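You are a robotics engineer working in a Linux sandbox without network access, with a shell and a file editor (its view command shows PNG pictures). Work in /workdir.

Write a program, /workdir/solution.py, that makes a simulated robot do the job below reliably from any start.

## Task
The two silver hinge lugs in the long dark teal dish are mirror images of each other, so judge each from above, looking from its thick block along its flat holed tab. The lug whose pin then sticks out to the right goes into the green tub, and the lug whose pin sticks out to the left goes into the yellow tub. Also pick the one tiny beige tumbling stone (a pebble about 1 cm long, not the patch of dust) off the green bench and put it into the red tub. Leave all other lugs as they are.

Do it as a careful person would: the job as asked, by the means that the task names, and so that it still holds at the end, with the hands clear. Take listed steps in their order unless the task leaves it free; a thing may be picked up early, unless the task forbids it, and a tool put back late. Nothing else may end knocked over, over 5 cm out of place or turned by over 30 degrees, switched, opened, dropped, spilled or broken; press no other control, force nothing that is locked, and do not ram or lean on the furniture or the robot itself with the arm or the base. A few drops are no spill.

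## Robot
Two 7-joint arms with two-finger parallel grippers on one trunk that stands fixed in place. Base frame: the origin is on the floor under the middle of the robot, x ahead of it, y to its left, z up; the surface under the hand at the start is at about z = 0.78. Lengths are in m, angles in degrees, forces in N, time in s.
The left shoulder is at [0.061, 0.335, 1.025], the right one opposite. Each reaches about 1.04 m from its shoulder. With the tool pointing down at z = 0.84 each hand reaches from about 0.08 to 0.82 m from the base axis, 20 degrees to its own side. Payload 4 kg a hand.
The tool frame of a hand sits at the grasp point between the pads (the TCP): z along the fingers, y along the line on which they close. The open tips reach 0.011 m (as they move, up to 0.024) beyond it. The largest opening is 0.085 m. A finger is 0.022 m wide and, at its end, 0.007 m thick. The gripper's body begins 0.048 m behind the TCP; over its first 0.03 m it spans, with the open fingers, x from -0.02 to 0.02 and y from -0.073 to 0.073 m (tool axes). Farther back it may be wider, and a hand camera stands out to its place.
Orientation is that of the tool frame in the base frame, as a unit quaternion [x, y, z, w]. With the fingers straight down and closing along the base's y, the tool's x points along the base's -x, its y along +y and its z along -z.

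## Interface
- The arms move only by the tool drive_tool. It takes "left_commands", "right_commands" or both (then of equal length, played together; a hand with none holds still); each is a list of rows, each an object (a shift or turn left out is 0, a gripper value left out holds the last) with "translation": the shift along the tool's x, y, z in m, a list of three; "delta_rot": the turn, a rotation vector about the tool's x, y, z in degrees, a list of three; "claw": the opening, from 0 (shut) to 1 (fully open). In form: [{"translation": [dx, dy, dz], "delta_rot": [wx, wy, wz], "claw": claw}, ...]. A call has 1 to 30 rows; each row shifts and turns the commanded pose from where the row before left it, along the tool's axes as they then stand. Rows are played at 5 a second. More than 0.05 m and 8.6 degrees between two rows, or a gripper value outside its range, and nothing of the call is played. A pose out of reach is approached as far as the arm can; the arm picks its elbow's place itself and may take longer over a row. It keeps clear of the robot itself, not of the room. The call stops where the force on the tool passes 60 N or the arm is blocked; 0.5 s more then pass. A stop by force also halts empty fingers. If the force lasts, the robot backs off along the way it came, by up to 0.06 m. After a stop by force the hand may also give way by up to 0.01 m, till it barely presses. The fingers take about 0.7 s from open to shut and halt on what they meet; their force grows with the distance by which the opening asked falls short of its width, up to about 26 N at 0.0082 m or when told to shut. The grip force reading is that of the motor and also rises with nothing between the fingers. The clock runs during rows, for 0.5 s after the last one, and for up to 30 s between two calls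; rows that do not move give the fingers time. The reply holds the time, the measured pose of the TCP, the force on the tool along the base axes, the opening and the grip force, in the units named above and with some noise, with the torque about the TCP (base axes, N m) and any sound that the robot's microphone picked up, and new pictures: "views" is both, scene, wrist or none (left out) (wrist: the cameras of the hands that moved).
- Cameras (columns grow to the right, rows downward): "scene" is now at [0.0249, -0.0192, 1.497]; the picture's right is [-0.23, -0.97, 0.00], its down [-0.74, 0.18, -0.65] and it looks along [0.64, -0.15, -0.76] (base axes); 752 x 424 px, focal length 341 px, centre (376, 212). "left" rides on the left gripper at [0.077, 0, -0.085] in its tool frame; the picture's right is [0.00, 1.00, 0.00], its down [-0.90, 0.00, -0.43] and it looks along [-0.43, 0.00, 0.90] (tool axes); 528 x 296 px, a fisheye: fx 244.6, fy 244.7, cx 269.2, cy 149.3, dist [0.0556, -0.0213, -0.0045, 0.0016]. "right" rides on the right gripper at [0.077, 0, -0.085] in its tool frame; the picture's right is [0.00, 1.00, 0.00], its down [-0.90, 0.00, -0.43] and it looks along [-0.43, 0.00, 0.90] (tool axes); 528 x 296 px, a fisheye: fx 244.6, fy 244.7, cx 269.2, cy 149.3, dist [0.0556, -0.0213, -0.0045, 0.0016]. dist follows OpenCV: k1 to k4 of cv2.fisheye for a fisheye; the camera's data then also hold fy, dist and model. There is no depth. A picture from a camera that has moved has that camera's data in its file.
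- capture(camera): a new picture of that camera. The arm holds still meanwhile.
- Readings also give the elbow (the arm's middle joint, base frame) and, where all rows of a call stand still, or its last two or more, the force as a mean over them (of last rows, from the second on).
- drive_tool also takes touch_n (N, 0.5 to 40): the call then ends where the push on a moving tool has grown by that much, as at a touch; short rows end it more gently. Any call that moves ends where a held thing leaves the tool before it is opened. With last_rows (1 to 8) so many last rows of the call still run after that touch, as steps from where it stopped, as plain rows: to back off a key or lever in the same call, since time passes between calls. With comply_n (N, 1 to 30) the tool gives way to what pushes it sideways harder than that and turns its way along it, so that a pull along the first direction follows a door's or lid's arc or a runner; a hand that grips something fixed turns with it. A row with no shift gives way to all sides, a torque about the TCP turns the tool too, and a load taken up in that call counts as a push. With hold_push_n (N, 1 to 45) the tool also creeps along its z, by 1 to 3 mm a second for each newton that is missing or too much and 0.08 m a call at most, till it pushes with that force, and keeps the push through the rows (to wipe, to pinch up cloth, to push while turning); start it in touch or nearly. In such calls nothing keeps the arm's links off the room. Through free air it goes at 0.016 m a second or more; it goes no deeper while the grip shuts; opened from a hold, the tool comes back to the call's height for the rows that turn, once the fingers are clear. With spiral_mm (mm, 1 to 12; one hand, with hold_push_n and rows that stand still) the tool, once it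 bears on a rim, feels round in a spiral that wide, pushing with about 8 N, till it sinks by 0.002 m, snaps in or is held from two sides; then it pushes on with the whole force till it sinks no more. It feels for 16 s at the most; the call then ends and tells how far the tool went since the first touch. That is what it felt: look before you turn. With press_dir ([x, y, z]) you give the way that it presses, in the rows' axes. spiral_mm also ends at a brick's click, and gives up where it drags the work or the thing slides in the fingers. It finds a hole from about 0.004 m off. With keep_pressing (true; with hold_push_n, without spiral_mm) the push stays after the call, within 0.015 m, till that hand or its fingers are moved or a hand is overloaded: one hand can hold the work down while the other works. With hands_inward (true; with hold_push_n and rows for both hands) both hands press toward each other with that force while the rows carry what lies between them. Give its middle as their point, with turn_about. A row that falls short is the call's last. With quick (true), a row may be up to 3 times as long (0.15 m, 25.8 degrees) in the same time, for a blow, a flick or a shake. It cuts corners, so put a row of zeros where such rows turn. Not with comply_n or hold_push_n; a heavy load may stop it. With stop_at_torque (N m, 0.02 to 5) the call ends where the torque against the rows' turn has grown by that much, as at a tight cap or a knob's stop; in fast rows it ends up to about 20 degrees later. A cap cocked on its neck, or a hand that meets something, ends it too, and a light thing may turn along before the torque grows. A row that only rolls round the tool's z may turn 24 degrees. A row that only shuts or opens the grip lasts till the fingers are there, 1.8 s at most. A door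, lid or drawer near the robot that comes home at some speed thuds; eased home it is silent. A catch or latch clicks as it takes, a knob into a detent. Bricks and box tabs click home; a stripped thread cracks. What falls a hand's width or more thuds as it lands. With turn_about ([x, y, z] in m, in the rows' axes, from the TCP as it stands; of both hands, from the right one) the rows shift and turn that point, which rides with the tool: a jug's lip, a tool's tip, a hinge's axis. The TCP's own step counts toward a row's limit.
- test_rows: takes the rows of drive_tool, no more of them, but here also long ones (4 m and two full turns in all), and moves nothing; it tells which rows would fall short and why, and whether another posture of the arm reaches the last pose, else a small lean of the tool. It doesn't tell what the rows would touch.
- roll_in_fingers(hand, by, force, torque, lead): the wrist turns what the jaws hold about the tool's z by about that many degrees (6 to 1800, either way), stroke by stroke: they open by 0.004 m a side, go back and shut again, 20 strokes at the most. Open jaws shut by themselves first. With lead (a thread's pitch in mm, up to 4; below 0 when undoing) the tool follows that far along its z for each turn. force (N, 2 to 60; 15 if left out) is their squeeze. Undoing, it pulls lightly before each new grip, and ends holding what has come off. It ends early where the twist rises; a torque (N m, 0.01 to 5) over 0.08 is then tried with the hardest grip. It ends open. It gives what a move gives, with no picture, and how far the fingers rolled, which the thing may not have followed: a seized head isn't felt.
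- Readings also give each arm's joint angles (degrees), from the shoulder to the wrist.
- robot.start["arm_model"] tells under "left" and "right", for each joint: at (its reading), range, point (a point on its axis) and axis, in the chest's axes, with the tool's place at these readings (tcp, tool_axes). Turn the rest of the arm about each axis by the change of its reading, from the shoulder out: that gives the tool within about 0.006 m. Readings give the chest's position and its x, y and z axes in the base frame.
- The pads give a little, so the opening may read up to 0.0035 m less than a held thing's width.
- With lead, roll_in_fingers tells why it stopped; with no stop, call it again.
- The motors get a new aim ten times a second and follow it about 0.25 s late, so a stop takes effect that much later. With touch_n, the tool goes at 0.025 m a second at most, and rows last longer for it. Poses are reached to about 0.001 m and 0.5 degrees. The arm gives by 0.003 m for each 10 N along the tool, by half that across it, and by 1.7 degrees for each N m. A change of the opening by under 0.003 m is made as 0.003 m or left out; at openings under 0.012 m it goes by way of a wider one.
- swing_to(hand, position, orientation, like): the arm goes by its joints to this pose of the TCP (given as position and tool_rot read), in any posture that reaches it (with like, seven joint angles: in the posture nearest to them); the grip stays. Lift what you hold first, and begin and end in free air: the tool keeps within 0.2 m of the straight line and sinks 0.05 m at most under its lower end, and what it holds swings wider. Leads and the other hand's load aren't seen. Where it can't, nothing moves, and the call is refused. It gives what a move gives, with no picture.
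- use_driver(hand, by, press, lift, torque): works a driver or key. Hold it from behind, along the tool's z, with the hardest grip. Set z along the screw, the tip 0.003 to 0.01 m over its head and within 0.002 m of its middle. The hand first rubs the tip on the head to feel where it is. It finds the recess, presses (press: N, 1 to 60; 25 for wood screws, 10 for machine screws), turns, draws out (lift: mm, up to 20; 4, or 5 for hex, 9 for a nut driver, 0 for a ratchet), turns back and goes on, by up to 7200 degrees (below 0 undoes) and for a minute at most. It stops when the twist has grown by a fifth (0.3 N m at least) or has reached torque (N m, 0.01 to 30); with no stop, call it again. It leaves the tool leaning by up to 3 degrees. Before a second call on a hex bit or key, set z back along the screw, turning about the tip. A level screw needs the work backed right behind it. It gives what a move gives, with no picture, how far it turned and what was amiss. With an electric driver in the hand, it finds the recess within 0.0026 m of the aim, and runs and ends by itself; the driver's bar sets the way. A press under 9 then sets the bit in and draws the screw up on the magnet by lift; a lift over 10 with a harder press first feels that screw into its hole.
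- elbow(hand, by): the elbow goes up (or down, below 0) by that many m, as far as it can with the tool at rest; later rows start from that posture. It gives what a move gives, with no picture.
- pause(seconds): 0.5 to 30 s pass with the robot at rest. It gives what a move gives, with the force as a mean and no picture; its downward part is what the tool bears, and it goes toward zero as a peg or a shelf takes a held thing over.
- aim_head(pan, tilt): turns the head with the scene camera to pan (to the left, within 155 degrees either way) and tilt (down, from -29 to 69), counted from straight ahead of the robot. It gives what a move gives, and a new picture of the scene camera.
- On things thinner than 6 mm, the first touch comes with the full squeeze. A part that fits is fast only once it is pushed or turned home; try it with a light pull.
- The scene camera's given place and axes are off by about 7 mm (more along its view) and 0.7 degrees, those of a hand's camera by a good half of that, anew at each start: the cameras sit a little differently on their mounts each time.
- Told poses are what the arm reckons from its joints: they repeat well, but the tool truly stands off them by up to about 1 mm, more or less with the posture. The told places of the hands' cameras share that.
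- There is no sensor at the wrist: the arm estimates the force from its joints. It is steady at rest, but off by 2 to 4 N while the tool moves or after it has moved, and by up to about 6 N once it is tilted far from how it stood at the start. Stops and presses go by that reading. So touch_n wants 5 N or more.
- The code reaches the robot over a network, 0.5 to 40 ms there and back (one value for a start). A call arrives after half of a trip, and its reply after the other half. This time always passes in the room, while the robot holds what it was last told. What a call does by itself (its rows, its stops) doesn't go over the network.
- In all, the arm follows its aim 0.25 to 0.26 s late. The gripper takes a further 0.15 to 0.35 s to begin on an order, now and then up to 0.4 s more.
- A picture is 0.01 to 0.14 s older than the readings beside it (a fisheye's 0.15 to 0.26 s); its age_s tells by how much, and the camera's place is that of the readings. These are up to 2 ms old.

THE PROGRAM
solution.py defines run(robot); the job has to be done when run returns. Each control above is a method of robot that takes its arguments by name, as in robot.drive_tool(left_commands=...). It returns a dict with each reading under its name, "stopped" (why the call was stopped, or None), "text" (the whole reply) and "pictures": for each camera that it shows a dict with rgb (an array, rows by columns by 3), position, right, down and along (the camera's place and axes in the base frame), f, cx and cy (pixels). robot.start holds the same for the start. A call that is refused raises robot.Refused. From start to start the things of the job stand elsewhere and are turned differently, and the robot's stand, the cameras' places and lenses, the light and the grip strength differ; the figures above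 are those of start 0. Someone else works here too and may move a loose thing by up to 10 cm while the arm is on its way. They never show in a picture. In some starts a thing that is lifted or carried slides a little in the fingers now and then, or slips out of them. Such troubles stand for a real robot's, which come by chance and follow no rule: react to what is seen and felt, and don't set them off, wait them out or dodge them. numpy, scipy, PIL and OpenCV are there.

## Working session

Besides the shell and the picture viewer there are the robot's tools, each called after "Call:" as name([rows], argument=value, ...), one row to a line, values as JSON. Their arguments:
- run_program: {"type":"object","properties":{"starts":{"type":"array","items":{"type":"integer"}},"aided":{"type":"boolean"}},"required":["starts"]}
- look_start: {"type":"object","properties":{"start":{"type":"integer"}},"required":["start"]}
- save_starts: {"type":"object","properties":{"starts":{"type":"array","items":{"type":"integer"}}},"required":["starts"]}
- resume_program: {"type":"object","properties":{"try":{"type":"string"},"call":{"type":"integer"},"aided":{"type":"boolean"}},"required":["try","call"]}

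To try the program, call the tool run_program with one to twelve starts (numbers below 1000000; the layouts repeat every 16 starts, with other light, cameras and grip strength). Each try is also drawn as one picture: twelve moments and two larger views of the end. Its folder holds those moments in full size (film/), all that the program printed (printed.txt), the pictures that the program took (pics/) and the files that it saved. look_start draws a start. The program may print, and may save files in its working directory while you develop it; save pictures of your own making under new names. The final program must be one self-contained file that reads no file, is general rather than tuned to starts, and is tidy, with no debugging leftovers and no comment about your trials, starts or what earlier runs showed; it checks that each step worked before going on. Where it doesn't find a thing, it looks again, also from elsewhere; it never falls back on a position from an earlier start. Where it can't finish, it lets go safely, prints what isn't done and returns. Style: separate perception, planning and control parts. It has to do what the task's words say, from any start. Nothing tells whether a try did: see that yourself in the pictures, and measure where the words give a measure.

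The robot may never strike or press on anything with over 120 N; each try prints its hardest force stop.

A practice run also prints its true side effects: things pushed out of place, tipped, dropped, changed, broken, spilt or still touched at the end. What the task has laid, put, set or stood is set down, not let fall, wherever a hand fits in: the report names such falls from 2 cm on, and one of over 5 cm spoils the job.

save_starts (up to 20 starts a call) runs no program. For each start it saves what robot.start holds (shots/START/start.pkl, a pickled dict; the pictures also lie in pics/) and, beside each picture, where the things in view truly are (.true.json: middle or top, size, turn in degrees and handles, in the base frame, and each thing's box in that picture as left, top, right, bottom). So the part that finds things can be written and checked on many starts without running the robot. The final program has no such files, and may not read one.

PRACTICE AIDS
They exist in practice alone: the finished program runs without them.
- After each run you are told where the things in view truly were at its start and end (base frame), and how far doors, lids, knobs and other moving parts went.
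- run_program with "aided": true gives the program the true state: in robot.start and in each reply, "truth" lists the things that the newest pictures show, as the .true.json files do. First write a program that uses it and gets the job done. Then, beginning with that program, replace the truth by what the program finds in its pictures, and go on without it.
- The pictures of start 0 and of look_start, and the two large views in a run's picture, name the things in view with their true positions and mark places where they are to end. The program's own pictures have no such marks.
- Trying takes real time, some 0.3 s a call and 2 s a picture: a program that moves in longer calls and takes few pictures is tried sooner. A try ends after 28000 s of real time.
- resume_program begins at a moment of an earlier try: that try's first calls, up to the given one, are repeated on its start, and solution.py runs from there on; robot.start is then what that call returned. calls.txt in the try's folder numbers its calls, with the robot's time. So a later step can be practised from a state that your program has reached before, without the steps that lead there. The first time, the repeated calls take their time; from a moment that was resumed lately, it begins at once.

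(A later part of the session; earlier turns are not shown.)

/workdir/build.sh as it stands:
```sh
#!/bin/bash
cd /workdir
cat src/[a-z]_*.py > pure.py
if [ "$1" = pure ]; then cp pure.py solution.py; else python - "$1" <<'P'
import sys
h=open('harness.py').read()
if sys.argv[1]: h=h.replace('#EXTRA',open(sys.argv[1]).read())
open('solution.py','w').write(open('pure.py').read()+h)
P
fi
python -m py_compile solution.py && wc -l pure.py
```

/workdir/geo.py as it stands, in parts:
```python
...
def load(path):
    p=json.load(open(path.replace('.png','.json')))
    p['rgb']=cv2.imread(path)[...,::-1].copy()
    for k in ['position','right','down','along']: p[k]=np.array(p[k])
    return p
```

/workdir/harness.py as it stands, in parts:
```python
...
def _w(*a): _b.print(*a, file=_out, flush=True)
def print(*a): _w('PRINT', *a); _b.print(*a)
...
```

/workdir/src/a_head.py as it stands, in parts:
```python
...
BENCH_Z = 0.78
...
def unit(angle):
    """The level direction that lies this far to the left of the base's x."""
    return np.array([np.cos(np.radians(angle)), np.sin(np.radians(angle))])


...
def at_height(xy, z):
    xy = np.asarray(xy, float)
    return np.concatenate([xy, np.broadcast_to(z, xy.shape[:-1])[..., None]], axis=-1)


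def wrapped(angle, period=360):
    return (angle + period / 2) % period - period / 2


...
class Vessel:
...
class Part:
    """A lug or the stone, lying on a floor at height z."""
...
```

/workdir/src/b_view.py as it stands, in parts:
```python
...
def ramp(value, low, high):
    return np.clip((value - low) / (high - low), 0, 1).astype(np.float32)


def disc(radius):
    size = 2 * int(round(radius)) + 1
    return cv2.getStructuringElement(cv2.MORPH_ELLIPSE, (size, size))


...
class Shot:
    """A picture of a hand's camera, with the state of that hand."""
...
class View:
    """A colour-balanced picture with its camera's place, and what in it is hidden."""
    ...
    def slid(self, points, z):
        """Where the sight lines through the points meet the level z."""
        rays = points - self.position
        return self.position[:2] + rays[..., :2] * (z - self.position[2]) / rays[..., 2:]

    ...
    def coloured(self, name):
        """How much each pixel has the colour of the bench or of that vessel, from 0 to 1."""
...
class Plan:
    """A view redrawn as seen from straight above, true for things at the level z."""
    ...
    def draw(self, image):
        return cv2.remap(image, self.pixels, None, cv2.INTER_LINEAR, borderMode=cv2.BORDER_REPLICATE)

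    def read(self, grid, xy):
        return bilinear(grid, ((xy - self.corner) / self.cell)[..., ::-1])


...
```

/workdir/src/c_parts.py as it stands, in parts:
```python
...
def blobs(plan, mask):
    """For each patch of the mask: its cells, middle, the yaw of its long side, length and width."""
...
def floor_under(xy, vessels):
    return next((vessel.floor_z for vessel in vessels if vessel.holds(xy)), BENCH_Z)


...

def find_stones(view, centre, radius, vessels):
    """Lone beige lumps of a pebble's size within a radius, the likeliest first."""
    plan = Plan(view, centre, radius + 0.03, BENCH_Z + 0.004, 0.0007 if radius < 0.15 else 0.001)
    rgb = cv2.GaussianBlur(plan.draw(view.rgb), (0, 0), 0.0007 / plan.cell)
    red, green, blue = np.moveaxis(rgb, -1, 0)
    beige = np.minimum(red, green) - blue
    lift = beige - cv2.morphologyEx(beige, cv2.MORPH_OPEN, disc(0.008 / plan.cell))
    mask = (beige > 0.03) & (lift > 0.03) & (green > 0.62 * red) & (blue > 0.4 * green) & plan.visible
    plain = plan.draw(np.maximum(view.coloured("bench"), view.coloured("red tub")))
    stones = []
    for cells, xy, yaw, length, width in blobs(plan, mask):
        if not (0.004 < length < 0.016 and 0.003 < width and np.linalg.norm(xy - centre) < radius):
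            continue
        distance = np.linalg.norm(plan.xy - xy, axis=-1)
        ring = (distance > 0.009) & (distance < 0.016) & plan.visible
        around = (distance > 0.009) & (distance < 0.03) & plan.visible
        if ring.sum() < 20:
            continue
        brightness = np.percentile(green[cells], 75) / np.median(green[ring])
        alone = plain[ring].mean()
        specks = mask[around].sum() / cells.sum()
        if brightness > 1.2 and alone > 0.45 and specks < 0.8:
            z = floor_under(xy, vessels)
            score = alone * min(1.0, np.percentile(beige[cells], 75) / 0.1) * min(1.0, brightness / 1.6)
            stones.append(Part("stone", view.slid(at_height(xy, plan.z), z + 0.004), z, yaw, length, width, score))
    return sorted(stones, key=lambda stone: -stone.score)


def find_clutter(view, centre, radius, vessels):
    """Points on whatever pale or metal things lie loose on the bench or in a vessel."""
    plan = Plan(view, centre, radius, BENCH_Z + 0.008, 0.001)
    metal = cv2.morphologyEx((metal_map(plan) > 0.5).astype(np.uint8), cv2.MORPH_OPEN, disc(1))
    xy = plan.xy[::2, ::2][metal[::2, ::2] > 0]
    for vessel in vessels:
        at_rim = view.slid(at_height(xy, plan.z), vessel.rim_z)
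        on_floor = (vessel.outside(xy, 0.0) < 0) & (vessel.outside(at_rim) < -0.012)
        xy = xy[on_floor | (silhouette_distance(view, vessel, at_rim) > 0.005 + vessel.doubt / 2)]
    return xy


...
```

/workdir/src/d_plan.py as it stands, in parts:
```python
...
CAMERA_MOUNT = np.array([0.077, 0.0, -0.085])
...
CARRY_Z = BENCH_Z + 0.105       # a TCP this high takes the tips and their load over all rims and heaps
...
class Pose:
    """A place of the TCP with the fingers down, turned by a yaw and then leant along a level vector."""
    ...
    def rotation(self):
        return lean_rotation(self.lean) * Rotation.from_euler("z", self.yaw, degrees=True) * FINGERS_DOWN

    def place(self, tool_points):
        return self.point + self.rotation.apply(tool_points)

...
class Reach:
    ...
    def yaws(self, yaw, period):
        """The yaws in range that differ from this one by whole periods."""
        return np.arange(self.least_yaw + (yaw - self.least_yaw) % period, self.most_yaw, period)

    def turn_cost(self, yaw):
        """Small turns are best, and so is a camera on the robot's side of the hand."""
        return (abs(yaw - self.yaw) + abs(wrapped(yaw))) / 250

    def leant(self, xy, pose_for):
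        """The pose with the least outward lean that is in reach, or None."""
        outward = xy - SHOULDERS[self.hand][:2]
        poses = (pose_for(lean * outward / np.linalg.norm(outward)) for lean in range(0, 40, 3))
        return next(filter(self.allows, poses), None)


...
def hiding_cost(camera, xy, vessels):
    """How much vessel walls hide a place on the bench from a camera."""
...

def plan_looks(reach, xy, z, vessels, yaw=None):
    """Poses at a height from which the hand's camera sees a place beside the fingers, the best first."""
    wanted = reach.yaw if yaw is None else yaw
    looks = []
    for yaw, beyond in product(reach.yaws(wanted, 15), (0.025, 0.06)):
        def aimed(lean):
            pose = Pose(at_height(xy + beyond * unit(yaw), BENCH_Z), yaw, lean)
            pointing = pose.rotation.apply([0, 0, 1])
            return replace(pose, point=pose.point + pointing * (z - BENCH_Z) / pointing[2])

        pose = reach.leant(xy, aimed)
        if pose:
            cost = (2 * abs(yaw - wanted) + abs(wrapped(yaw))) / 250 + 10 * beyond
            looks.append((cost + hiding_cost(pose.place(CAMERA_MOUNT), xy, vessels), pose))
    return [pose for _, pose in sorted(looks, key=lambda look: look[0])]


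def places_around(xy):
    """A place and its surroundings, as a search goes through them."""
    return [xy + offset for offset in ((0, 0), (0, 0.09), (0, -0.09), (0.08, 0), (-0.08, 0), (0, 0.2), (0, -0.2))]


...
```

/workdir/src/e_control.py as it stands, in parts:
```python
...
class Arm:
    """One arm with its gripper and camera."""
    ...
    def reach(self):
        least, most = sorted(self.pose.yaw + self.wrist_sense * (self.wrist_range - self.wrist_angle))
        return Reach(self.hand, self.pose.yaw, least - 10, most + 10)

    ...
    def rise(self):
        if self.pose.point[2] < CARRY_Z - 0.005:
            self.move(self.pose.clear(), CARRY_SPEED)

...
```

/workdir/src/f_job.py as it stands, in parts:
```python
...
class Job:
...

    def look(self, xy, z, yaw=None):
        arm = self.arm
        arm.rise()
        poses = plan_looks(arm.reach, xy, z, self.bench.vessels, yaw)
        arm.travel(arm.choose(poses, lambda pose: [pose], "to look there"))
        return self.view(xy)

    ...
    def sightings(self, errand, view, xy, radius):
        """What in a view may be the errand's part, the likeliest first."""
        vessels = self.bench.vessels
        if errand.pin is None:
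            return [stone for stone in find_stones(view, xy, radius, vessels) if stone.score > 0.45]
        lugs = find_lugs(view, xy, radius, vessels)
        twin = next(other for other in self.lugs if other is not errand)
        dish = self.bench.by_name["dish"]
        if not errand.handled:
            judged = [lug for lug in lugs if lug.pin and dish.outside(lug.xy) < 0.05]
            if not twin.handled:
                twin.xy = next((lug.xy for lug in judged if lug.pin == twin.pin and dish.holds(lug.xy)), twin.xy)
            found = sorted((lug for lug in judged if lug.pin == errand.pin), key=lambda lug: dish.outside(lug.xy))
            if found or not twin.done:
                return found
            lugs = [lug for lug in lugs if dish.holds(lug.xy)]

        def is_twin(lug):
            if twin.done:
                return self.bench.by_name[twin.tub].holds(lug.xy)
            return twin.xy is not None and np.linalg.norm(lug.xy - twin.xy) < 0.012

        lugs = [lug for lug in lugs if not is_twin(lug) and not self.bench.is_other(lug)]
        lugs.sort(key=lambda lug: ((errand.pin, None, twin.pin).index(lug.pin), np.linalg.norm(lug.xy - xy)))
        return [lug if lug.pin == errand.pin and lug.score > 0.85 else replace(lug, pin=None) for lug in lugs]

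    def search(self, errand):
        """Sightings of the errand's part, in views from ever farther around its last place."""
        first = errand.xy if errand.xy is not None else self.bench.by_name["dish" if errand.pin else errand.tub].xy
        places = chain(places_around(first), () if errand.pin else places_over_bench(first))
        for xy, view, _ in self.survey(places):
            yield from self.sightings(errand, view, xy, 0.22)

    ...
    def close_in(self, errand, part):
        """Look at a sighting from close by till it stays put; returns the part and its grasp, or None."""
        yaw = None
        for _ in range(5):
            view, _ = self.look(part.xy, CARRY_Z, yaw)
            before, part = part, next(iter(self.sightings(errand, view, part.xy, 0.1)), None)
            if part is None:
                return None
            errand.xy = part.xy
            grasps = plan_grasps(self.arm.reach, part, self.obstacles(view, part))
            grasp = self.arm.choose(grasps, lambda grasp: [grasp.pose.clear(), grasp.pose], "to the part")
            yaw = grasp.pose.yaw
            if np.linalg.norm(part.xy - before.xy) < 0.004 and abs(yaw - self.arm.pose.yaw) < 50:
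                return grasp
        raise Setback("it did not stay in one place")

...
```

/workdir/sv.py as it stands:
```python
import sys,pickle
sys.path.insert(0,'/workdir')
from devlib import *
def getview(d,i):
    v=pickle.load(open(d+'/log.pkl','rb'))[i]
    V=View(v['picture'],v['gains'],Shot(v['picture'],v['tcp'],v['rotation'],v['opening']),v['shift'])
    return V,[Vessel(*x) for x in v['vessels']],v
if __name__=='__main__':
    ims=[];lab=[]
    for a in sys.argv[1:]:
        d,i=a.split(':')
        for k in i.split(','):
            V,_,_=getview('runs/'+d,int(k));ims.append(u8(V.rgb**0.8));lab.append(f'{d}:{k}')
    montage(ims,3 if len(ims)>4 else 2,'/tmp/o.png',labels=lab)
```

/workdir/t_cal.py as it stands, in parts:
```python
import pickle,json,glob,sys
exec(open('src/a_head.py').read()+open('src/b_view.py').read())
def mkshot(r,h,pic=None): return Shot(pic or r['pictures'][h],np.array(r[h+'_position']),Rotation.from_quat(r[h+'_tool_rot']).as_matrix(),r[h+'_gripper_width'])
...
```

```bash
cd /workdir && python - <<'E'
s=open('src/c_parts.py').read()
a=s.index('def find_stones');b=s.index('def find_clutter')
s=s[:a]+'''def find_stones(view, centre, radius, vessels):
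    """Lone beige lumps of a pebble's size within a radius, the likeliest first."""
    plan = Plan(view, centre, radius + 0.03, BENCH_Z + 0.004, 0.0007 if radius < 0.15 else 0.001)
    red, green, blue = np.moveaxis(cv2.GaussianBlur(plan.draw(view.rgb), (0, 0), 0.0007 / plan.cell), -1, 0)
    beige = np.minimum(red, green) - blue
    lift = beige - cv2.morphologyEx(beige, cv2.MORPH_OPEN, disc(0.008 / plan.cell))
    mask = (beige > 0.03) & (lift > 0.03) & (green > 0.62 * red) & (blue > 0.4 * green) & plan.visible
    plain = plan.draw(np.maximum(view.coloured("bench"), view.coloured("red tub"))) > 0.5
    stones = []
    for cells, xy, yaw, length, width in blobs(plan, mask):
        if not (0.004 < length < 0.016 and 0.003 < width and np.linalg.norm(xy - centre) < radius):
            continue
        distance = np.linalg.norm(plan.xy - xy, axis=-1)
        around = (distance > 0.009) & (distance < 0.03) & plan.visible
        ring = around & (distance < 0.016)
        if (ring & plain).sum() < 20:
            continue
        own, ground = np.percentile(green[cells], 75), np.percentile(green[ring & plain], 75)
        _, patches = cv2.connectedComponents((cells | (green > (own + ground) / 2)).astype(np.uint8))
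        spread = distance[patches == patches[cells][0]].max()
        tint = np.percentile(beige[cells] / green[cells], 75)
        score = float(ramp(tint, 0.04, 0.13) * ramp(tint, 0.33, 0.26)       # beige, neither grey nor yellow
                      * ramp(own / ground, 1.1, 1.4) * ramp(length, 0.004, 0.007)
                      * ramp(spread, 0.012, 0.008)                          # no glint on something larger
                      * ramp(plain[ring].mean(), 0.3, 0.6)
                      * ramp(mask[around].sum() / cells.sum(), 0.9, 0.4))   # no speck among specks of dust
        if score > (0.55 if radius < 0.15 else 0.3):
            z = floor_under(xy, vessels)
            stones.append(Part("stone", view.slid(at_height(xy, plan.z), z + 0.004), z, yaw, length, width, score))
    return sorted(stones, key=lambda stone: -stone.score)


'''+s[b:]
open('src/c_parts.py','w').write(s)

s=open('src/b_view.py').read()
s=s.replace("    return np.clip((value - low) / (high - low), 0, 1).astype(np.float32)",'''    """0 at low, 1 at high and a straight line between them."""
    return np.clip((value - low) / (high - low), 0, 1).astype(np.float32)''')
open('src/b_view.py','w').write(s)

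s=open('src/d_plan.py').read()
s=s.replace('''        """Small turns are best, and so is a camera on the robot's side of the hand."""
        return (abs(yaw - self.yaw) + abs(wrapped(yaw))) / 250
''','''        """Best are small turns that leave the camera on the robot's side and the joint off its ends."""
        spare = min(yaw - self.least_yaw, self.most_yaw - yaw)
        return (abs(yaw - self.yaw) + abs(wrapped(yaw))) / 250 + 0.5 * float(ramp(spare, 45, 10))
''')
a=s.index('def plan_looks');b=s.index('def places_around')
s=s[:a]+'''def plan_looks(reach, xy, z, wanted_yaw, vessels):
    """Poses at a height from which the hand's camera sees a place past these vessels, the best first."""
    looks = []
    for yaw, beyond in product(reach.yaws(wanted_yaw, 15), (0.025, 0.06)):
        def aimed(lean):
            pose = Pose(at_height(xy + beyond * unit(yaw), BENCH_Z), yaw, lean)
            pointing = pose.rotation.apply([0, 0, 1])
            return replace(pose, point=pose.point + pointing * (z - BENCH_Z) / pointing[2])

        pose = reach.leant(xy, aimed)
        if pose:
            cost = abs(wrapped(yaw - wanted_yaw)) / 100 + reach.turn_cost(yaw) + 10 * beyond
            looks.append((cost + hiding_cost(pose.place(CAMERA_MOUNT), xy, vessels), pose))
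    return [pose for _, pose in sorted(looks, key=lambda look: look[0])]


'''+s[b:]
s=s.replace("((0, 0), (0, 0.09), (0, -0.09), (0.08, 0), (-0.08, 0), (0, 0.2), (0, -0.2))","((0, 0), (0, 0.12), (0, -0.12), (0.1, 0), (-0.08, 0))")
open('src/d_plan.py','w').write(s)

s=open('src/f_job.py').read()
s=s.replace('''    def look(self, xy, z, yaw=None):
        arm = self.arm
        arm.rise()
        poses = plan_looks(arm.reach, xy, z, self.bench.vessels, yaw)
''','''    def look(self, xy, z, yaw=0.0, past=()):
        arm = self.arm
        arm.rise()
        poses = plan_looks(arm.reach, xy, z, yaw, past)
''')
s=s.replace("return [stone for stone in find_stones(view, xy, radius, vessels) if stone.score > 0.45]","return find_stones(view, xy, radius, vessels)")
s=s.replace("yield from self.sightings(errand, view, xy, 0.22)","yield from self.sightings(errand, view, xy, 0.2 if errand.pin else 0.38)")
s=s.replace('''        yaw = None
        for _ in range(5):
            view, _ = self.look(part.xy, CARRY_Z, yaw)''','''        yaw = self.arm.pose.yaw
        for _ in range(5):
            view, _ = self.look(part.xy, CARRY_Z, yaw, self.bench.vessels)''')
open('src/f_job.py','w').write(s)
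E
cat > x_drop.py <<'E'
import random as _rnd
_st = {'k': None, 'n': 0, 'seen': set()}
_take = Job.take
def _take2(self, errand):
    _st['k'] = None
    if errand.label not in _st['seen']: _st['seen'].add(errand.label); _st['k'] = _rnd.SystemRandom().randint(1, 10)
    return _take(self, errand)
Job.take = _take2
_drive = Arm.drive
def _drive2(self, rows, **o):
    moving = [r for r in rows if 'delta_rot' in r]
    if self.holding and _st['k'] is not None and not o and len(moving) > 2:
        if _st['k'] < len(moving):
            k = _st['k']; _st['k'] = None
            rows = [dict(r) for r in moving[:k + 3]]; rows[k]['claw'] = 0.3
            self.holding = False; _drive(self, rows); _w('FORCED DROP', k); self.holding = True
            return _drive(self, [{'claw': 0.0}])
        _st['k'] -= len(moving)
    return _drive(self, rows, **o)
Arm.drive = _drive2
E
./build.sh x_drop.py
cat > /tmp/s2.py <<'E'
import sys,glob;sys.path.insert(0,'/workdir')
from sv import *
for d in sorted(sum([glob.glob(f'runs/{a}*') for a in sys.argv[1:]],[])):
    L=pickle.load(open(d+'/log.pkl','rb'));o=d[5:]
    P=[t['centre'][:2] for v in L for t in v['truth'] if 'stone' in t['name'] and t['centre'][2]<0.795]
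    for i,v in enumerate(L):
        view=View(v['picture'],v['gains'],Shot(v['picture'],v['tcp'],v['rotation'],v['opening']),v['shift'])
        for s in find_stones(view,v['xy'],0.38 if v['tcp'][2]>0.95 else 0.14,[Vessel(*x) for x in v['vessels']]):
            e=min(np.linalg.norm(s.xy-p) for p in P)
            o+=' %d:%.2f(%s)'%(i,s.score,'%.1f'%(e*1e3) if e<0.012 else 'FALSE %s'%s.xy.round(2))
    print(o)
E
python /tmp/s2.py 009
```

```text
1213 pure.py
009_start17 12:1.00(3.3) 13:1.00(3.3) 14:1.00(1.6) 16:1.00(1.9)
009_start18 12:1.00(3.3) 13:1.00(3.1) 14:1.00(1.7) 15:1.00(0.9) 17:1.00(1.1)
009_start19 12:1.00(5.6) 13:1.00(5.7) 14:1.00(2.0) 16:1.00(2.0)
009_start20 0:0.91(2.7) 12:1.00(0.6) 13:1.00(1.1) 14:1.00(0.5) 16:1.00(0.9)
009_start21 12:1.00(4.4) 13:1.00(4.9) 14:1.00(1.5) 16:1.00(2.4)
009_start22 12:0.90(1.6) 13:1.00(1.4) 14:1.00(1.7) 19:1.00(2.6) 20:1.00(2.9) 21:1.00(FALSE [0.63 0.19]) 22:1.00(1.4)
009_start24 12:0.96(8.6) 13:0.98(8.4) 14:1.00(6.6) 15:1.00(2.2) 16:1.00(1.9) 18:1.00(1.4)
009_start25 12:1.00(7.1) 13:1.00(7.2) 14:1.00(4.4) 15:1.00(1.2) 16:1.00(2.6) 17:1.00(1.5) 18:1.00(FALSE [0.59 0.22]) 19:1.00(1.3)
009_start27 12:1.00(2.4) 13:1.00(2.3) 14:1.00(0.7) 15:1.00(2.0) 16:1.00(FALSE [0.64 0.23]) 17:1.00(1.0)
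009_start29 12:0.44(6.0) 14:1.00(4.0) 16:0.41(5.7) 18:0.75(3.5) 19:1.00(1.3) 20:1.00(FALSE [0.64 0.22]) 21:1.00(0.4)
009_start30 12:1.00(6.1) 13:1.00(5.8) 14:1.00(2.2) 16:1.00(1.7)
009_start31 12:1.00(4.8) 13:1.00(3.9) 14:1.00(1.5) 16:1.00(1.0)
```

Call:
run_program(starts=[32,35,36,39,41,42,44,46], aided=true)

```text
start 32: the program ran to its end; ended at 219 s after 224 calls; force stops 0; side effects: lug tip was dropped, not set down; lug mirror was dropped, not set down; hinge lug was let fall 6 cm into its place; mirrored hinge lug was let fall 6 cm into its place; picture: runs/010_start32/film.png
truly, at the start (base frame, m): hinge lug middle [0.605, -0.32, 0.792], turned -90.0 degrees; good tub middle [0.77, -0.18, 0.807], turned -90.0 degrees; mirrored hinge lug middle [0.615, -0.38, 0.792], turned -90.0 degrees; mirror tub middle [0.766, -0.371, 0.807], turned -25.0 degrees; scrap tub middle [0.575, 0.12, 0.807], turned -90.0 degrees; hinge lug middle [0.675, 0.048, 0.798], turned -35.0 degrees; hinge lug middle [0.679, 0.03, 0.793], turned -19.0 degrees; hinge lug middle [0.689, 0.018, 0.8], turned 131.0 degrees; hinge lug middle [0.69, -0.013, 0.808], turned 80.0 degrees; hinge lug middle [0.676, 0.06, 0.788], turned -56.0 degrees; hinge lug middle [0.707, 0.032, 0.808], turned 140.0 degrees; hinge lug middle [0.713, 0.059, 0.793], turned 137.0 degrees; hinge lug middle [0.689, 0.083, 0.794], turned -132.0 degrees; hinge lug middle [0.701, 0.06, 0.796], turned 23.0 degrees; hinge lug middle [0.688, -0.039, 0.808], turned 158.0 degrees; hinge lug middle [0.686, 0.018, 0.79], turned -140.0 degrees
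truly, at the end (base frame, m): hinge lug middle [0.705, -0.248, 0.79], turned 57.0 degrees; good tub middle [0.77, -0.18, 0.807], turned -90.0 degrees; mirrored hinge lug middle [0.627, -0.305, 0.786], turned 91.0 degrees; mirror tub middle [0.766, -0.371, 0.807], turned -25.0 degrees; tumbling stone middle [0.575, 0.123, 0.787], turned 20.0 degrees; scrap tub middle [0.575, 0.12, 0.807], turned -90.0 degrees; hinge lug middle [0.574, 0.418, 0.788], turned -108.0 degrees; hinge lug middle [0.591, 0.371, 0.794], turned 119.0 degrees; hinge lug middle [0.603, 0.341, 0.799], turned -160.0 degrees; hinge lug middle [0.58, 0.338, 0.788], turned 67.0 degrees; hinge lug middle [0.584, 0.347, 0.792], turned -84.0 degrees; hinge lug middle [0.599, 0.427, 0.79], turned 64.0 degrees; hinge lug middle [0.599, 0.398, 0.79], turned 70.0 degrees; hinge lug middle [0.617, 0.357, 0.807], turned 88.0 degrees; dark teal weighing dish middle [0.61, -0.34, 0.802], turned -90.0 degrees; hinge lug middle [0.588, 0.333, 0.794], turned 135.0 degrees
the lug with its pin to the right: it slipped out of the fingers
the lug with its pin to the right: the right hand has no clear way to the part
the lug with its pin to the right: the right hand has no clear way to the part
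the lug with its pin to the right: the right hand has no clear way to the part
the lug with its pin to the right: the right hand has no clear way to the part
the lug with its pin to the right: the right hand has no clear way to the part
the lug with its pin to the right: the right hand has no clear way to the part
the lug with its pin to the right: the right hand has no clear way to the part
the lug with its pin to the right: the right hand has no clear way to the part
the lug with its pin to the right: the right hand has no clear way to the part
the lug with its pin to the left: it slipped out of the fingers
the lug with its pin to the left: the right hand has no clear way to the part
the lug with its pin to the left: the right hand has no clear way to the part
the lug with its pin to the left: the right hand has no clear way to the part
the lug with its pin to the left: the right hand has no clear way to the part
the lug with its pin to the left: the right hand has no clear way to the part
the lug with its pin to the left: the right hand has no clear way to the part
the lug with its pin to the left: the right hand has no clear way to the part
the lug with its pin to the left: the right hand has no clear way to the part
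the lug with its pin to the left: the right hand has no clear way to the part
the stone: it slipped out of the fingers
the stone: it slipped out of the fingers
NOT DONE: the lug with its pin to the right into the green tub
NOT DONE: the lug with its pin to the left into the yellow tub
Done: the stone into the red tub

start 35: the program ran to its end; ended at 276 s after 238 calls; force stops 0; side effects: lug tip was dropped, not set down; hinge lug was let fall 6 cm into its place; picture: runs/010_start35/film.png
truly, at the start (base frame, m): hinge lug middle [0.605, -0.22, 0.792], turned -90.0 degrees; good tub middle [0.77, -0.08, 0.807], turned -90.0 degrees; mirrored hinge lug middle [0.615, -0.28, 0.792], turned -90.0 degrees; mirror tub middle [0.766, -0.304, 0.807], turned -127.0 degrees; scrap tub middle [0.575, 0.22, 0.807], turned -90.0 degrees; dark teal weighing dish middle [0.61, -0.24, 0.802], turned -90.0 degrees; hinge lug middle [0.675, 0.148, 0.798], turned -35.0 degrees; hinge lug middle [0.679, 0.13, 0.793], turned -19.0 degrees; hinge lug middle [0.69, 0.087, 0.808], turned 80.0 degrees; hinge lug middle [0.689, 0.118, 0.8], turned 131.0 degrees; hinge lug middle [0.676, 0.16, 0.788], turned -56.0 degrees; hinge lug middle [0.688, 0.061, 0.808], turned 158.0 degrees; hinge lug middle [0.686, 0.118, 0.79], turned -140.0 degrees; hinge lug middle [0.68, 0.076, 0.781], turned 114.0 degrees; hinge lug middle [0.707, 0.132, 0.808], turned 140.0 degrees; hinge lug middle [0.689, 0.183, 0.794], turned -132.0 degrees
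truly, at the end (base frame, m): good tub middle [0.769, -0.08, 0.807], turned -90.0 degrees; mirrored hinge lug middle [0.756, -0.31, 0.792], turned -123.0 degrees; mirror tub middle [0.766, -0.304, 0.807], turned -127.0 degrees; tumbling stone middle [0.571, 0.222, 0.787], turned -3.0 degrees; scrap tub middle [0.575, 0.22, 0.807], turned -90.0 degrees; hinge lug middle [0.603, 0.441, 0.799], turned -160.0 degrees; hinge lug middle [0.58, 0.438, 0.788], turned 67.0 degrees; hinge lug middle [0.584, 0.447, 0.792], turned -84.0 degrees; hinge lug middle [0.588, 0.433, 0.794], turned 135.0 degrees; hinge lug middle [0.591, 0.471, 0.794], turned 119.0 degrees; hinge lug middle [0.617, 0.457, 0.807], turned 88.0 degrees; hinge lug middle [0.574, 0.518, 0.788], turned -108.0 degrees; hinge lug middle [0.606, 0.463, 0.788], turned 98.0 degrees; hinge lug middle [0.615, 0.428, 0.79], turned -74.0 degrees; hinge lug middle [0.599, 0.498, 0.79], turned 70.0 degrees; hinge lug middle [0.627, 0.448, 0.793], turned 38.0 degrees
truly, parts that move: count key slides from 0 (shut) to 5 (open) mm: -0 at the start, -0 to -0 on the way, -0 at the end; reset key slides from 0 (shut) to 5 (open) mm: -0 at the start, -0 to -0 on the way, -0 at the end
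the lug with its pin to the right: it slipped out of the fingers
the lug with its pin to the right: the right hand has no clear way to the part
the lug with its pin to the right: the right hand has no clear way to the part
the lug with its pin to the right: the left hand has no clear way to the part
the lug with its pin to the right: the right hand has no clear way to the part
the lug with its pin to the right: the right hand has no clear way to the part
the lug with its pin to the right: the left hand has no clear way to the part
the lug with its pin to the right: the right hand has no clear way to the part
the lug with its pin to the right: the right hand has no clear way to the part
the lug with its pin to the right: the right hand has no clear way to the part
the lug with its pin to the left: it slipped out of the fingers
the stone: it slipped out of the fingers
NOT DONE: the lug with its pin to the right into the green tub
Done: the lug with its pin to the left into the yellow tub
Done: the stone into the red tub

start 36: the program ran to its end; ended at 261 s after 267 calls; force stops 0; side effects: none; picture: runs/010_start36/film.png
truly, at the start (base frame, m): hinge lug middle [0.555, -0.27, 0.792], turned -90.0 degrees; good tub middle [0.72, -0.13, 0.807], turned -90.0 degrees; mirrored hinge lug middle [0.565, -0.33, 0.792], turned -90.0 degrees; mirror tub middle [0.701, -0.301, 0.807], turned -3.0 degrees; scrap tub middle [0.525, 0.17, 0.807], turned -90.0 degrees; dark teal weighing dish middle [0.56, -0.29, 0.802], turned -90.0 degrees; hinge lug middle [0.64, 0.037, 0.808], turned 80.0 degrees; hinge lug middle [0.625, 0.098, 0.798], turned -35.0 degrees; hinge lug middle [0.629, 0.08, 0.793], turned -19.0 degrees; hinge lug middle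 [0.639, 0.068, 0.8], turned 131.0 degrees; hinge lug middle [0.638, 0.011, 0.808], turned 158.0 degrees; hinge lug middle [0.657, 0.082, 0.808], turned 140.0 degrees; hinge lug middle [0.626, 0.11, 0.788], turned -56.0 degrees; hinge lug middle [0.662, 0.045, 0.803], turned 97.0 degrees; hinge lug middle [0.644, 0.014, 0.802], turned 34.0 degrees; hinge lug middle [0.63, 0.026, 0.781], turned 114.0 degrees
truly, at the end (base frame, m): good tub middle [0.72, -0.13, 0.807], turned -90.0 degrees; mirrored hinge lug middle [0.605, -0.331, 0.833], turned -172.0 degrees; mirror tub middle [0.701, -0.301, 0.807], turned -3.0 degrees; tumbling stone middle [0.522, 0.17, 0.787], turned -1.0 degrees; scrap tub middle [0.525, 0.17, 0.807], turned -90.0 degrees; hinge lug middle [0.553, 0.391, 0.799], turned -160.0 degrees; hinge lug middle [0.53, 0.388, 0.788], turned 67.0 degrees; hinge lug middle [0.541, 0.421, 0.794], turned 119.0 degrees; hinge lug middle [0.534, 0.397, 0.792], turned -84.0 degrees; hinge lug middle [0.524, 0.468, 0.788], turned -108.0 degrees; hinge lug middle [0.567, 0.407, 0.807], turned 88.0 degrees; hinge lug middle [0.538, 0.383, 0.794], turned 135.0 degrees; hinge lug middle [0.549, 0.448, 0.79], turned 70.0 degrees; hinge lug middle [0.556, 0.413, 0.788], turned 98.0 degrees; hinge lug middle [0.549, 0.477, 0.79], turned 64.0 degrees; hinge lug middle [0.577, 0.398, 0.793], turned 38.0 degrees
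the lug with its pin to the right: it slipped out of the fingers
the lug with its pin to the left: it slipped out of the fingers
the lug with its pin to the left: it was not found
the lug with its pin to the left: it was not found
the lug with its pin to the left: it was not found
the lug with its pin to the left: it was not found
the lug with its pin to the left: it was not found
the lug with its pin to the left: it was not found
the lug with its pin to the left: it was not found
the lug with its pin to the left: it was not found
the lug with its pin to the left: it was not found
the stone: the fingers shut to 0 mm, which is no good grip
Done: the lug with its pin to the right into the green tub
NOT DONE: the lug with its pin to the left into the yellow tub
Done: the stone into the red tub

start 39: the program ran to its end; ended at 324 s after 316 calls; force stops 0; side effects: lug mirror was dropped, not set down; mirrored hinge lug was let fall 7 cm into its place; picture: runs/010_start39/film.png
truly, at the start (base frame, m): hinge lug middle [0.605, -0.22, 0.792], turned -90.0 degrees; good tub middle [0.77, -0.08, 0.807], turned -90.0 degrees; mirrored hinge lug middle [0.615, -0.28, 0.792], turned -90.0 degrees; mirror tub middle [0.749, -0.292, 0.807], turned 104.0 degrees; scrap tub middle [0.575, 0.22, 0.807], turned -90.0 degrees; hinge lug middle [0.69, 0.087, 0.808], turned 80.0 degrees; hinge lug middle [0.679, 0.13, 0.793], turned -19.0 degrees; hinge lug middle [0.675, 0.148, 0.798], turned -35.0 degrees; hinge lug middle [0.689, 0.118, 0.8], turned 131.0 degrees; hinge lug middle [0.688, 0.061, 0.808], turned 158.0 degrees; hinge lug middle [0.68, 0.076, 0.781], turned 114.0 degrees; hinge lug middle [0.694, 0.064, 0.802], turned 34.0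 degrees; hinge lug middle [0.686, 0.118, 0.79], turned -140.0 degrees; hinge lug middle [0.712, 0.095, 0.803], turned 97.0 degrees; hinge lug middle [0.707, 0.132, 0.808], turned 140.0 degrees; hinge lug middle [0.712, 0.063, 0.814], turned 107.0 degrees
truly, at the end (base frame, m): hinge lug middle [0.668, -0.17, 0.788], turned -71.0 degrees; good tub middle [0.819, -0.109, 0.807], turned -89.0 degrees; mirror tub middle [0.749, -0.292, 0.807], turned 104.0 degrees; tumbling stone middle [0.576, 0.221, 0.787], turned 157.0 degrees; scrap tub middle [0.575, 0.22, 0.807], turned -90.0 degrees; hinge lug middle [0.603, 0.441, 0.799], turned -160.0 degrees; hinge lug middle [0.58, 0.438, 0.788], turned 67.0 degrees; hinge lug middle [0.584, 0.447, 0.792], turned -84.0 degrees; hinge lug middle [0.588, 0.433, 0.794], turned 135.0 degrees; hinge lug middle [0.591, 0.471, 0.794], turned 119.0 degrees; hinge lug middle [0.617, 0.457, 0.807], turned 88.0 degrees; hinge lug middle [0.574, 0.518, 0.788], turned -108.0 degrees; hinge lug middle [0.606, 0.463, 0.788], turned 98.0 degrees; hinge lug middle [0.615, 0.428, 0.79], turned -74.0 degrees; hinge lug middle [0.599, 0.498, 0.79], turned 70.0 degrees; hinge lug middle [0.627, 0.448, 0.793], turned 38.0 degrees
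the lug with its pin to the right: it slipped out of the fingers
the lug with its pin to the right: it was not found
the lug with its pin to the right: it was not found
the lug with its pin to the right: the right hand has no clear way to the part
the lug with its pin to the right: the left hand has no clear way to the part
the lug with its pin to the right: the left hand has no clear way to look there
the lug with its pin to the right: the left hand has no clear way to the part
the lug with its pin to the right: the left hand has no clear way to look there
the lug with its pin to the right: the left hand has no clear way to look there
the lug with its pin to the right: the left hand has no clear way to look there
the lug with its pin to the left: it slipped out of the fingers
the lug with its pin to the left: the right hand has no clear way to the part
the lug with its pin to the left: the right hand has no clear way to the part
the lug with its pin to the left: the right hand has no clear way to the part
the lug with its pin to the left: the right hand has no clear way to the part
the lug with its pin to the left: the right hand has no clear way to the part
the lug with its pin to the left: the right hand has no clear way to the part
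the lug with its pin to the left: the right hand has no clear way to the part
the lug with its pin to the left: the right hand has no clear way to the part
the lug with its pin to the left: the right hand has no clear way to the part
the stone: it slipped out of the fingers
the stone: the left hand has no clear way to the part
the stone: the fingers shut to 0 mm, which is no good grip
NOT DONE: the lug with its pin to the right into the green tub
NOT DONE: the lug with its pin to the left into the yellow tub
Done: the stone into the red tub

start 41: the program ran to its end; ended at 274 s after 199 calls; force stops 0; side effects: none; picture: runs/010_start41/film.png
truly, at the start (base frame, m): hinge lug middle [0.555, -0.22, 0.792], turned -90.0 degrees; good tub middle [0.72, -0.08, 0.807], turned -90.0 degrees; mirrored hinge lug middle [0.565, -0.28, 0.792], turned -90.0 degrees; mirror tub middle [0.72, -0.26, 0.807], turned -90.0 degrees; scrap tub middle [0.525, 0.22, 0.807], turned -90.0 degrees; dark teal weighing dish middle [0.56, -0.24, 0.802], turned -90.0 degrees; hinge lug middle [0.625, 0.148, 0.798], turned -35.0 degrees; hinge lug middle [0.629, 0.13, 0.793], turned -19.0 degrees; hinge lug middle [0.64, 0.087, 0.808], turned 80.0 degrees; hinge lug middle [0.639, 0.118, 0.8], turned 131.0 degrees; hinge lug middle [0.626, 0.16, 0.788], turned -56.0 degrees; hinge lug middle [0.657, 0.132, 0.808], turned 140.0 degrees; hinge lug middle [0.639, 0.183, 0.794], turned -132.0 degrees; hinge lug middle [0.638, 0.061, 0.808], turned 158.0 degrees; hinge lug middle [0.651, 0.16, 0.796], turned 23.0 degrees; hinge lug middle [0.663, 0.159, 0.793], turned 137.0 degrees
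truly, at the end (base frame, m): hinge lug middle [0.555, -0.22, 0.792], turned -90.0 degrees; good tub middle [0.72, -0.08, 0.807], turned -90.0 degrees; mirrored hinge lug middle [0.565, -0.28, 0.792], turned -90.0 degrees; mirror tub middle [0.72, -0.26, 0.807], turned -90.0 degrees; tumbling stone middle [0.521, 0.22, 0.787], turned -6.0 degrees; scrap tub middle [0.525, 0.22, 0.807], turned -90.0 degrees; hinge lug middle [0.553, 0.441, 0.799], turned -160.0 degrees; hinge lug middle [0.53, 0.438, 0.788], turned 67.0 degrees; hinge lug middle [0.534, 0.447, 0.792], turned -84.0 degrees; hinge lug middle [0.538, 0.433, 0.794], turned 135.0 degrees; hinge lug middle [0.567, 0.457, 0.807], turned 88.0 degrees; hinge lug middle [0.541, 0.471, 0.794], turned 119.0 degrees; hinge lug middle [0.577, 0.448, 0.793], turned 38.0 degrees; hinge lug middle [0.556, 0.463, 0.788], turned 98.0 degrees; hinge lug middle [0.565, 0.428, 0.79], turned -74.0 degrees; hinge lug middle [0.524, 0.518, 0.788], turned -108.0 degrees
the lug with its pin to the right: the left arm did not get to its goal
the lug with its pin to the left: it was not found
the lug with its pin to the left: it was not found
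the lug with its pin to the left: it was not found
the lug with its pin to the left: it was not found
the lug with its pin to the left: it was not found
the lug with its pin to the left: it was not found
the lug with its pin to the left: it was not found
the lug with its pin to the left: it was not found
the lug with its pin to the left: it was not found
the lug with its pin to the left: it was not found
the stone: it slipped out of the fingers
NOT DONE: the lug with its pin to the right into the green tub
NOT DONE: the lug with its pin to the left into the yellow tub
Done: the stone into the red tub

start 42: the program ran to its end; ended at 333 s after 374 calls; force stops 0; side effects: lug tip was dropped, not set down; lug mirror was dropped, not set down; hinge lug was let fall 8 cm into its place; mirrored hinge lug was let fall 7 cm into its place; picture: runs/010_start42/film.png
truly, at the start (base frame, m): hinge lug middle [0.605, -0.27, 0.792], turned -90.0 degrees; good tub middle [0.77, -0.13, 0.807], turned -90.0 degrees; mirrored hinge lug middle [0.615, -0.33, 0.792], turned -90.0 degrees; mirror tub middle [0.768, -0.367, 0.807], turned 113.0 degrees; scrap tub middle [0.575, 0.17, 0.807], turned -90.0 degrees; dark teal weighing dish middle [0.61, -0.29, 0.802], turned -90.0 degrees
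truly, at the end (base frame, m): hinge lug middle [0.653, -0.21, 0.79], turned -113.0 degrees; good tub middle [0.77, -0.13, 0.807], turned -90.0 degrees; mirror tub middle [0.768, -0.367, 0.807], turned 113.0 degrees; tumbling stone middle [0.571, 0.169, 0.787], turned 79.0 degrees; scrap tub middle [0.575, 0.17, 0.807], turned -90.0 degrees; hinge lug middle [0.603, 0.391, 0.799], turned -160.0 degrees; hinge lug middle [0.58, 0.388, 0.788], turned 67.0 degrees; hinge lug middle [0.574, 0.468, 0.788], turned -108.0 degrees; hinge lug middle [0.584, 0.397, 0.792], turned -84.0 degrees; hinge lug middle [0.591, 0.421, 0.794], turned 119.0 degrees; hinge lug middle [0.588, 0.383, 0.794], turned 135.0 degrees; hinge lug middle [0.617, 0.407, 0.807], turned 88.0 degrees; hinge lug middle [0.599, 0.448, 0.79], turned 70.0 degrees; hinge lug middle [0.606, 0.413, 0.788], turned 98.0 degrees; hinge lug middle [0.599, 0.477, 0.79], turned 64.0 degrees; hinge lug middle [0.615, 0.378, 0.79], turned -74.0 degrees
truly, parts that move: count key slides from 0 (shut) to 5 (open) mm: -0 at the start, -0 to -0 on the way, -0 at the end; reset key slides from 0 (shut) to 5 (open) mm: -0 at the start, -0 to -0 on the way, -0 at the end
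the lug with its pin to the right: it slipped out of the fingers
the lug with its pin to the right: it was not found
the lug with its pin to the right: it was not found
the lug with its pin to the right: it was not found
the lug with its pin to the right: it was not found
the lug with its pin to the right: it was not found
the lug with its pin to the right: it was not found
the lug with its pin to the right: it was not found
the lug with its pin to the right: it was not found
the lug with its pin to the right: it was not found
the lug with its pin to the left: it slipped out of the fingers
the lug with its pin to the left: it was not found
the lug with its pin to the left: it was not found
the lug with its pin to the left: it was not found
the lug with its pin to the left: it was not found
the lug with its pin to the left: it was not found
the lug with its pin to the left: it was not found
the lug with its pin to the left: it was not found
the lug with its pin to the left: it was not found
the lug with its pin to the left: it was not found
the stone: it slipped out of the fingers
NOT DONE: the lug with its pin to the right into the green tub
NOT DONE: the lug with its pin to the left into the yellow tub
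Done: the stone into the red tub

start 44: the program ran to its end; ended at 196 s after 156 calls; force stops 0; side effects: none; picture: runs/010_start44/film.png
truly, at the start (base frame, m): hinge lug middle [0.605, -0.27, 0.792], turned -90.0 degrees; good tub middle [0.77, -0.13, 0.807], turned -90.0 degrees; mirrored hinge lug middle [0.615, -0.33, 0.792], turned -90.0 degrees; mirror tub middle [0.79, -0.357, 0.807], turned 45.0 degrees; scrap tub middle [0.575, 0.17, 0.807], turned -90.0 degrees; hinge lug middle [0.675, 0.098, 0.798], turned -35.0 degrees; hinge lug middle [0.69, 0.037, 0.808], turned 80.0 degrees; hinge lug middle [0.679, 0.08, 0.793], turned -19.0 degrees; hinge lug middle [0.689, 0.068, 0.8], turned 131.0 degrees; hinge lug middle [0.688, 0.011, 0.808], turned 158.0 degrees; hinge lug middle [0.68, 0.026, 0.781], turned 114.0 degrees; hinge lug middle [0.686, 0.068, 0.79], turned -140.0 degrees; hinge lug middle [0.707, 0.082, 0.808], turned 140.0 degrees; hinge lug middle [0.694, 0.014, 0.802], turned 34.0 degrees; dark teal weighing dish middle [0.61, -0.29, 0.802], turned -90.0 degrees; hinge lug middle [0.712, 0.045, 0.803], turned 97.0 degrees
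truly, at the end (base frame, m): good tub middle [0.77, -0.13, 0.807], turned -90.0 degrees; mirrored hinge lug middle [0.802, -0.342, 0.792], turned 48.0 degrees; mirror tub middle [0.79, -0.357, 0.807], turned 45.0 degrees; tumbling stone middle [0.572, 0.167, 0.787], turned 4.0 degrees; scrap tub middle [0.575, 0.17, 0.807], turned -90.0 degrees; hinge lug middle [0.603, 0.391, 0.799], turned -160.0 degrees; hinge lug middle [0.58, 0.388, 0.788], turned 67.0 degrees; hinge lug middle [0.584, 0.397, 0.792], turned -84.0 degrees; hinge lug middle [0.574, 0.468, 0.788], turned -108.0 degrees; hinge lug middle [0.591, 0.421, 0.794], turned 119.0 degrees; hinge lug middle [0.588, 0.383, 0.794], turned 135.0 degrees; hinge lug middle [0.617, 0.407, 0.807], turned 88.0 degrees; hinge lug middle [0.599, 0.448, 0.79], turned 70.0 degrees; hinge lug middle [0.606, 0.413, 0.788], turned 98.0 degrees; hinge lug middle [0.599, 0.477, 0.79], turned 64.0 degrees; hinge lug middle [0.615, 0.378, 0.79], turned -74.0 degrees
truly, parts that move: count key slides from 0 (shut) to 5 (open) mm: -0 at the start, -0 to -0 on the way, -0 at the end; reset key slides from 0 (shut) to 5 (open) mm: -0 at the start, -0 to -0 on the way, -0 at the end
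the lug with its pin to the right: it slipped out of the fingers
the lug with its pin to the left: it slipped out of the fingers
the stone: it slipped out of the fingers
Done: the lug with its pin to the right into the green tub
Done: the lug with its pin to the left into the yellow tub
Done: the stone into the red tub

start 46: the program ran to its end; ended at 252 s after 220 calls; force stops 0; side effects: stone was dropped, not set down; tumbling stone was let fall 8 cm into its place; picture: runs/010_start46/film.png
truly, at the start (base frame, m): hinge lug middle [0.605, -0.27, 0.792], turned -90.0 degrees; good tub middle [0.77, -0.13, 0.807], turned -90.0 degrees; mirrored hinge lug middle [0.615, -0.33, 0.792], turned -90.0 degrees; mirror tub middle [0.77, -0.31, 0.807], turned -90.0 degrees; scrap tub middle [0.575, 0.17, 0.807], turned -90.0 degrees; dark teal weighing dish middle [0.61, -0.29, 0.802], turned -90.0 degrees; hinge lug middle [0.675, 0.098, 0.798], turned -35.0 degrees; hinge lug middle [0.679, 0.08, 0.793], turned -19.0 degrees; hinge lug middle [0.689, 0.133, 0.794], turned -132.0 degrees; hinge lug middle [0.689, 0.068, 0.8], turned 131.0 degrees; hinge lug middle [0.69, 0.037, 0.808], turned 80.0 degrees; hinge lug middle [0.603, 0.391, 0.799], turned -160.0 degrees; hinge lug middle [0.701, 0.11, 0.796], turned 23.0 degrees; hinge lug middle [0.707, 0.082, 0.808], turned 140.0 degrees; hinge lug middle [0.713, 0.109, 0.793], turned 137.0 degrees; hinge lug middle [0.686, 0.068, 0.79], turned -140.0 degrees
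truly, at the end (base frame, m): good tub middle [0.77, -0.13, 0.807], turned -90.0 degrees; mirror tub middle [0.77, -0.31, 0.807], turned -90.0 degrees; tumbling stone middle [0.585, 0.255, 0.783], turned 86.0 degrees; scrap tub middle [0.575, 0.17, 0.807], turned -90.0 degrees; hinge lug middle [0.603, 0.391, 0.799], turned -160.0 degrees; hinge lug middle [0.58, 0.388, 0.788], turned 67.0 degrees; hinge lug middle [0.584, 0.397, 0.792], turned -84.0 degrees; hinge lug middle [0.591, 0.421, 0.794], turned 119.0 degrees; hinge lug middle [0.574, 0.468, 0.788], turned -108.0 degrees; hinge lug middle [0.588, 0.383, 0.794], turned 135.0 degrees; hinge lug middle [0.617, 0.407, 0.807], turned 88.0 degrees; hinge lug middle [0.599, 0.448, 0.79], turned 70.0 degrees; hinge lug middle [0.606, 0.413, 0.788], turned 98.0 degrees; hinge lug middle [0.599, 0.477, 0.79], turned 64.0 degrees; hinge lug middle [0.615, 0.378, 0.79], turned -74.0 degrees; hinge lug middle [0.627, 0.398, 0.793], turned 38.0 degrees
truly, parts that move: count key slides from 0 (shut) to 5 (open) mm: -0 at the start, -0 to -0 on the way, -0 at the end
the lug with its pin to the right: it slipped out of the fingers
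the lug with its pin to the left: it slipped out of the fingers
the stone: it slipped out of the fingers
the stone: the left arm did not get to its goal
the stone: the left hand has no clear way to the part
the stone: the left hand has no clear way to the part
the stone: the left hand has no clear way to the part
the stone: the left hand has no clear way to the part
the stone: the left hand has no clear way to the part
the stone: the left hand has no clear way to the part
the stone: the left hand has no clear way to the part
the stone: the left hand has no clear way to the part
Done: the lug with its pin to the right into the green tub
Done: the lug with its pin to the left into the yellow tub
NOT DONE: the stone into the red tub
```

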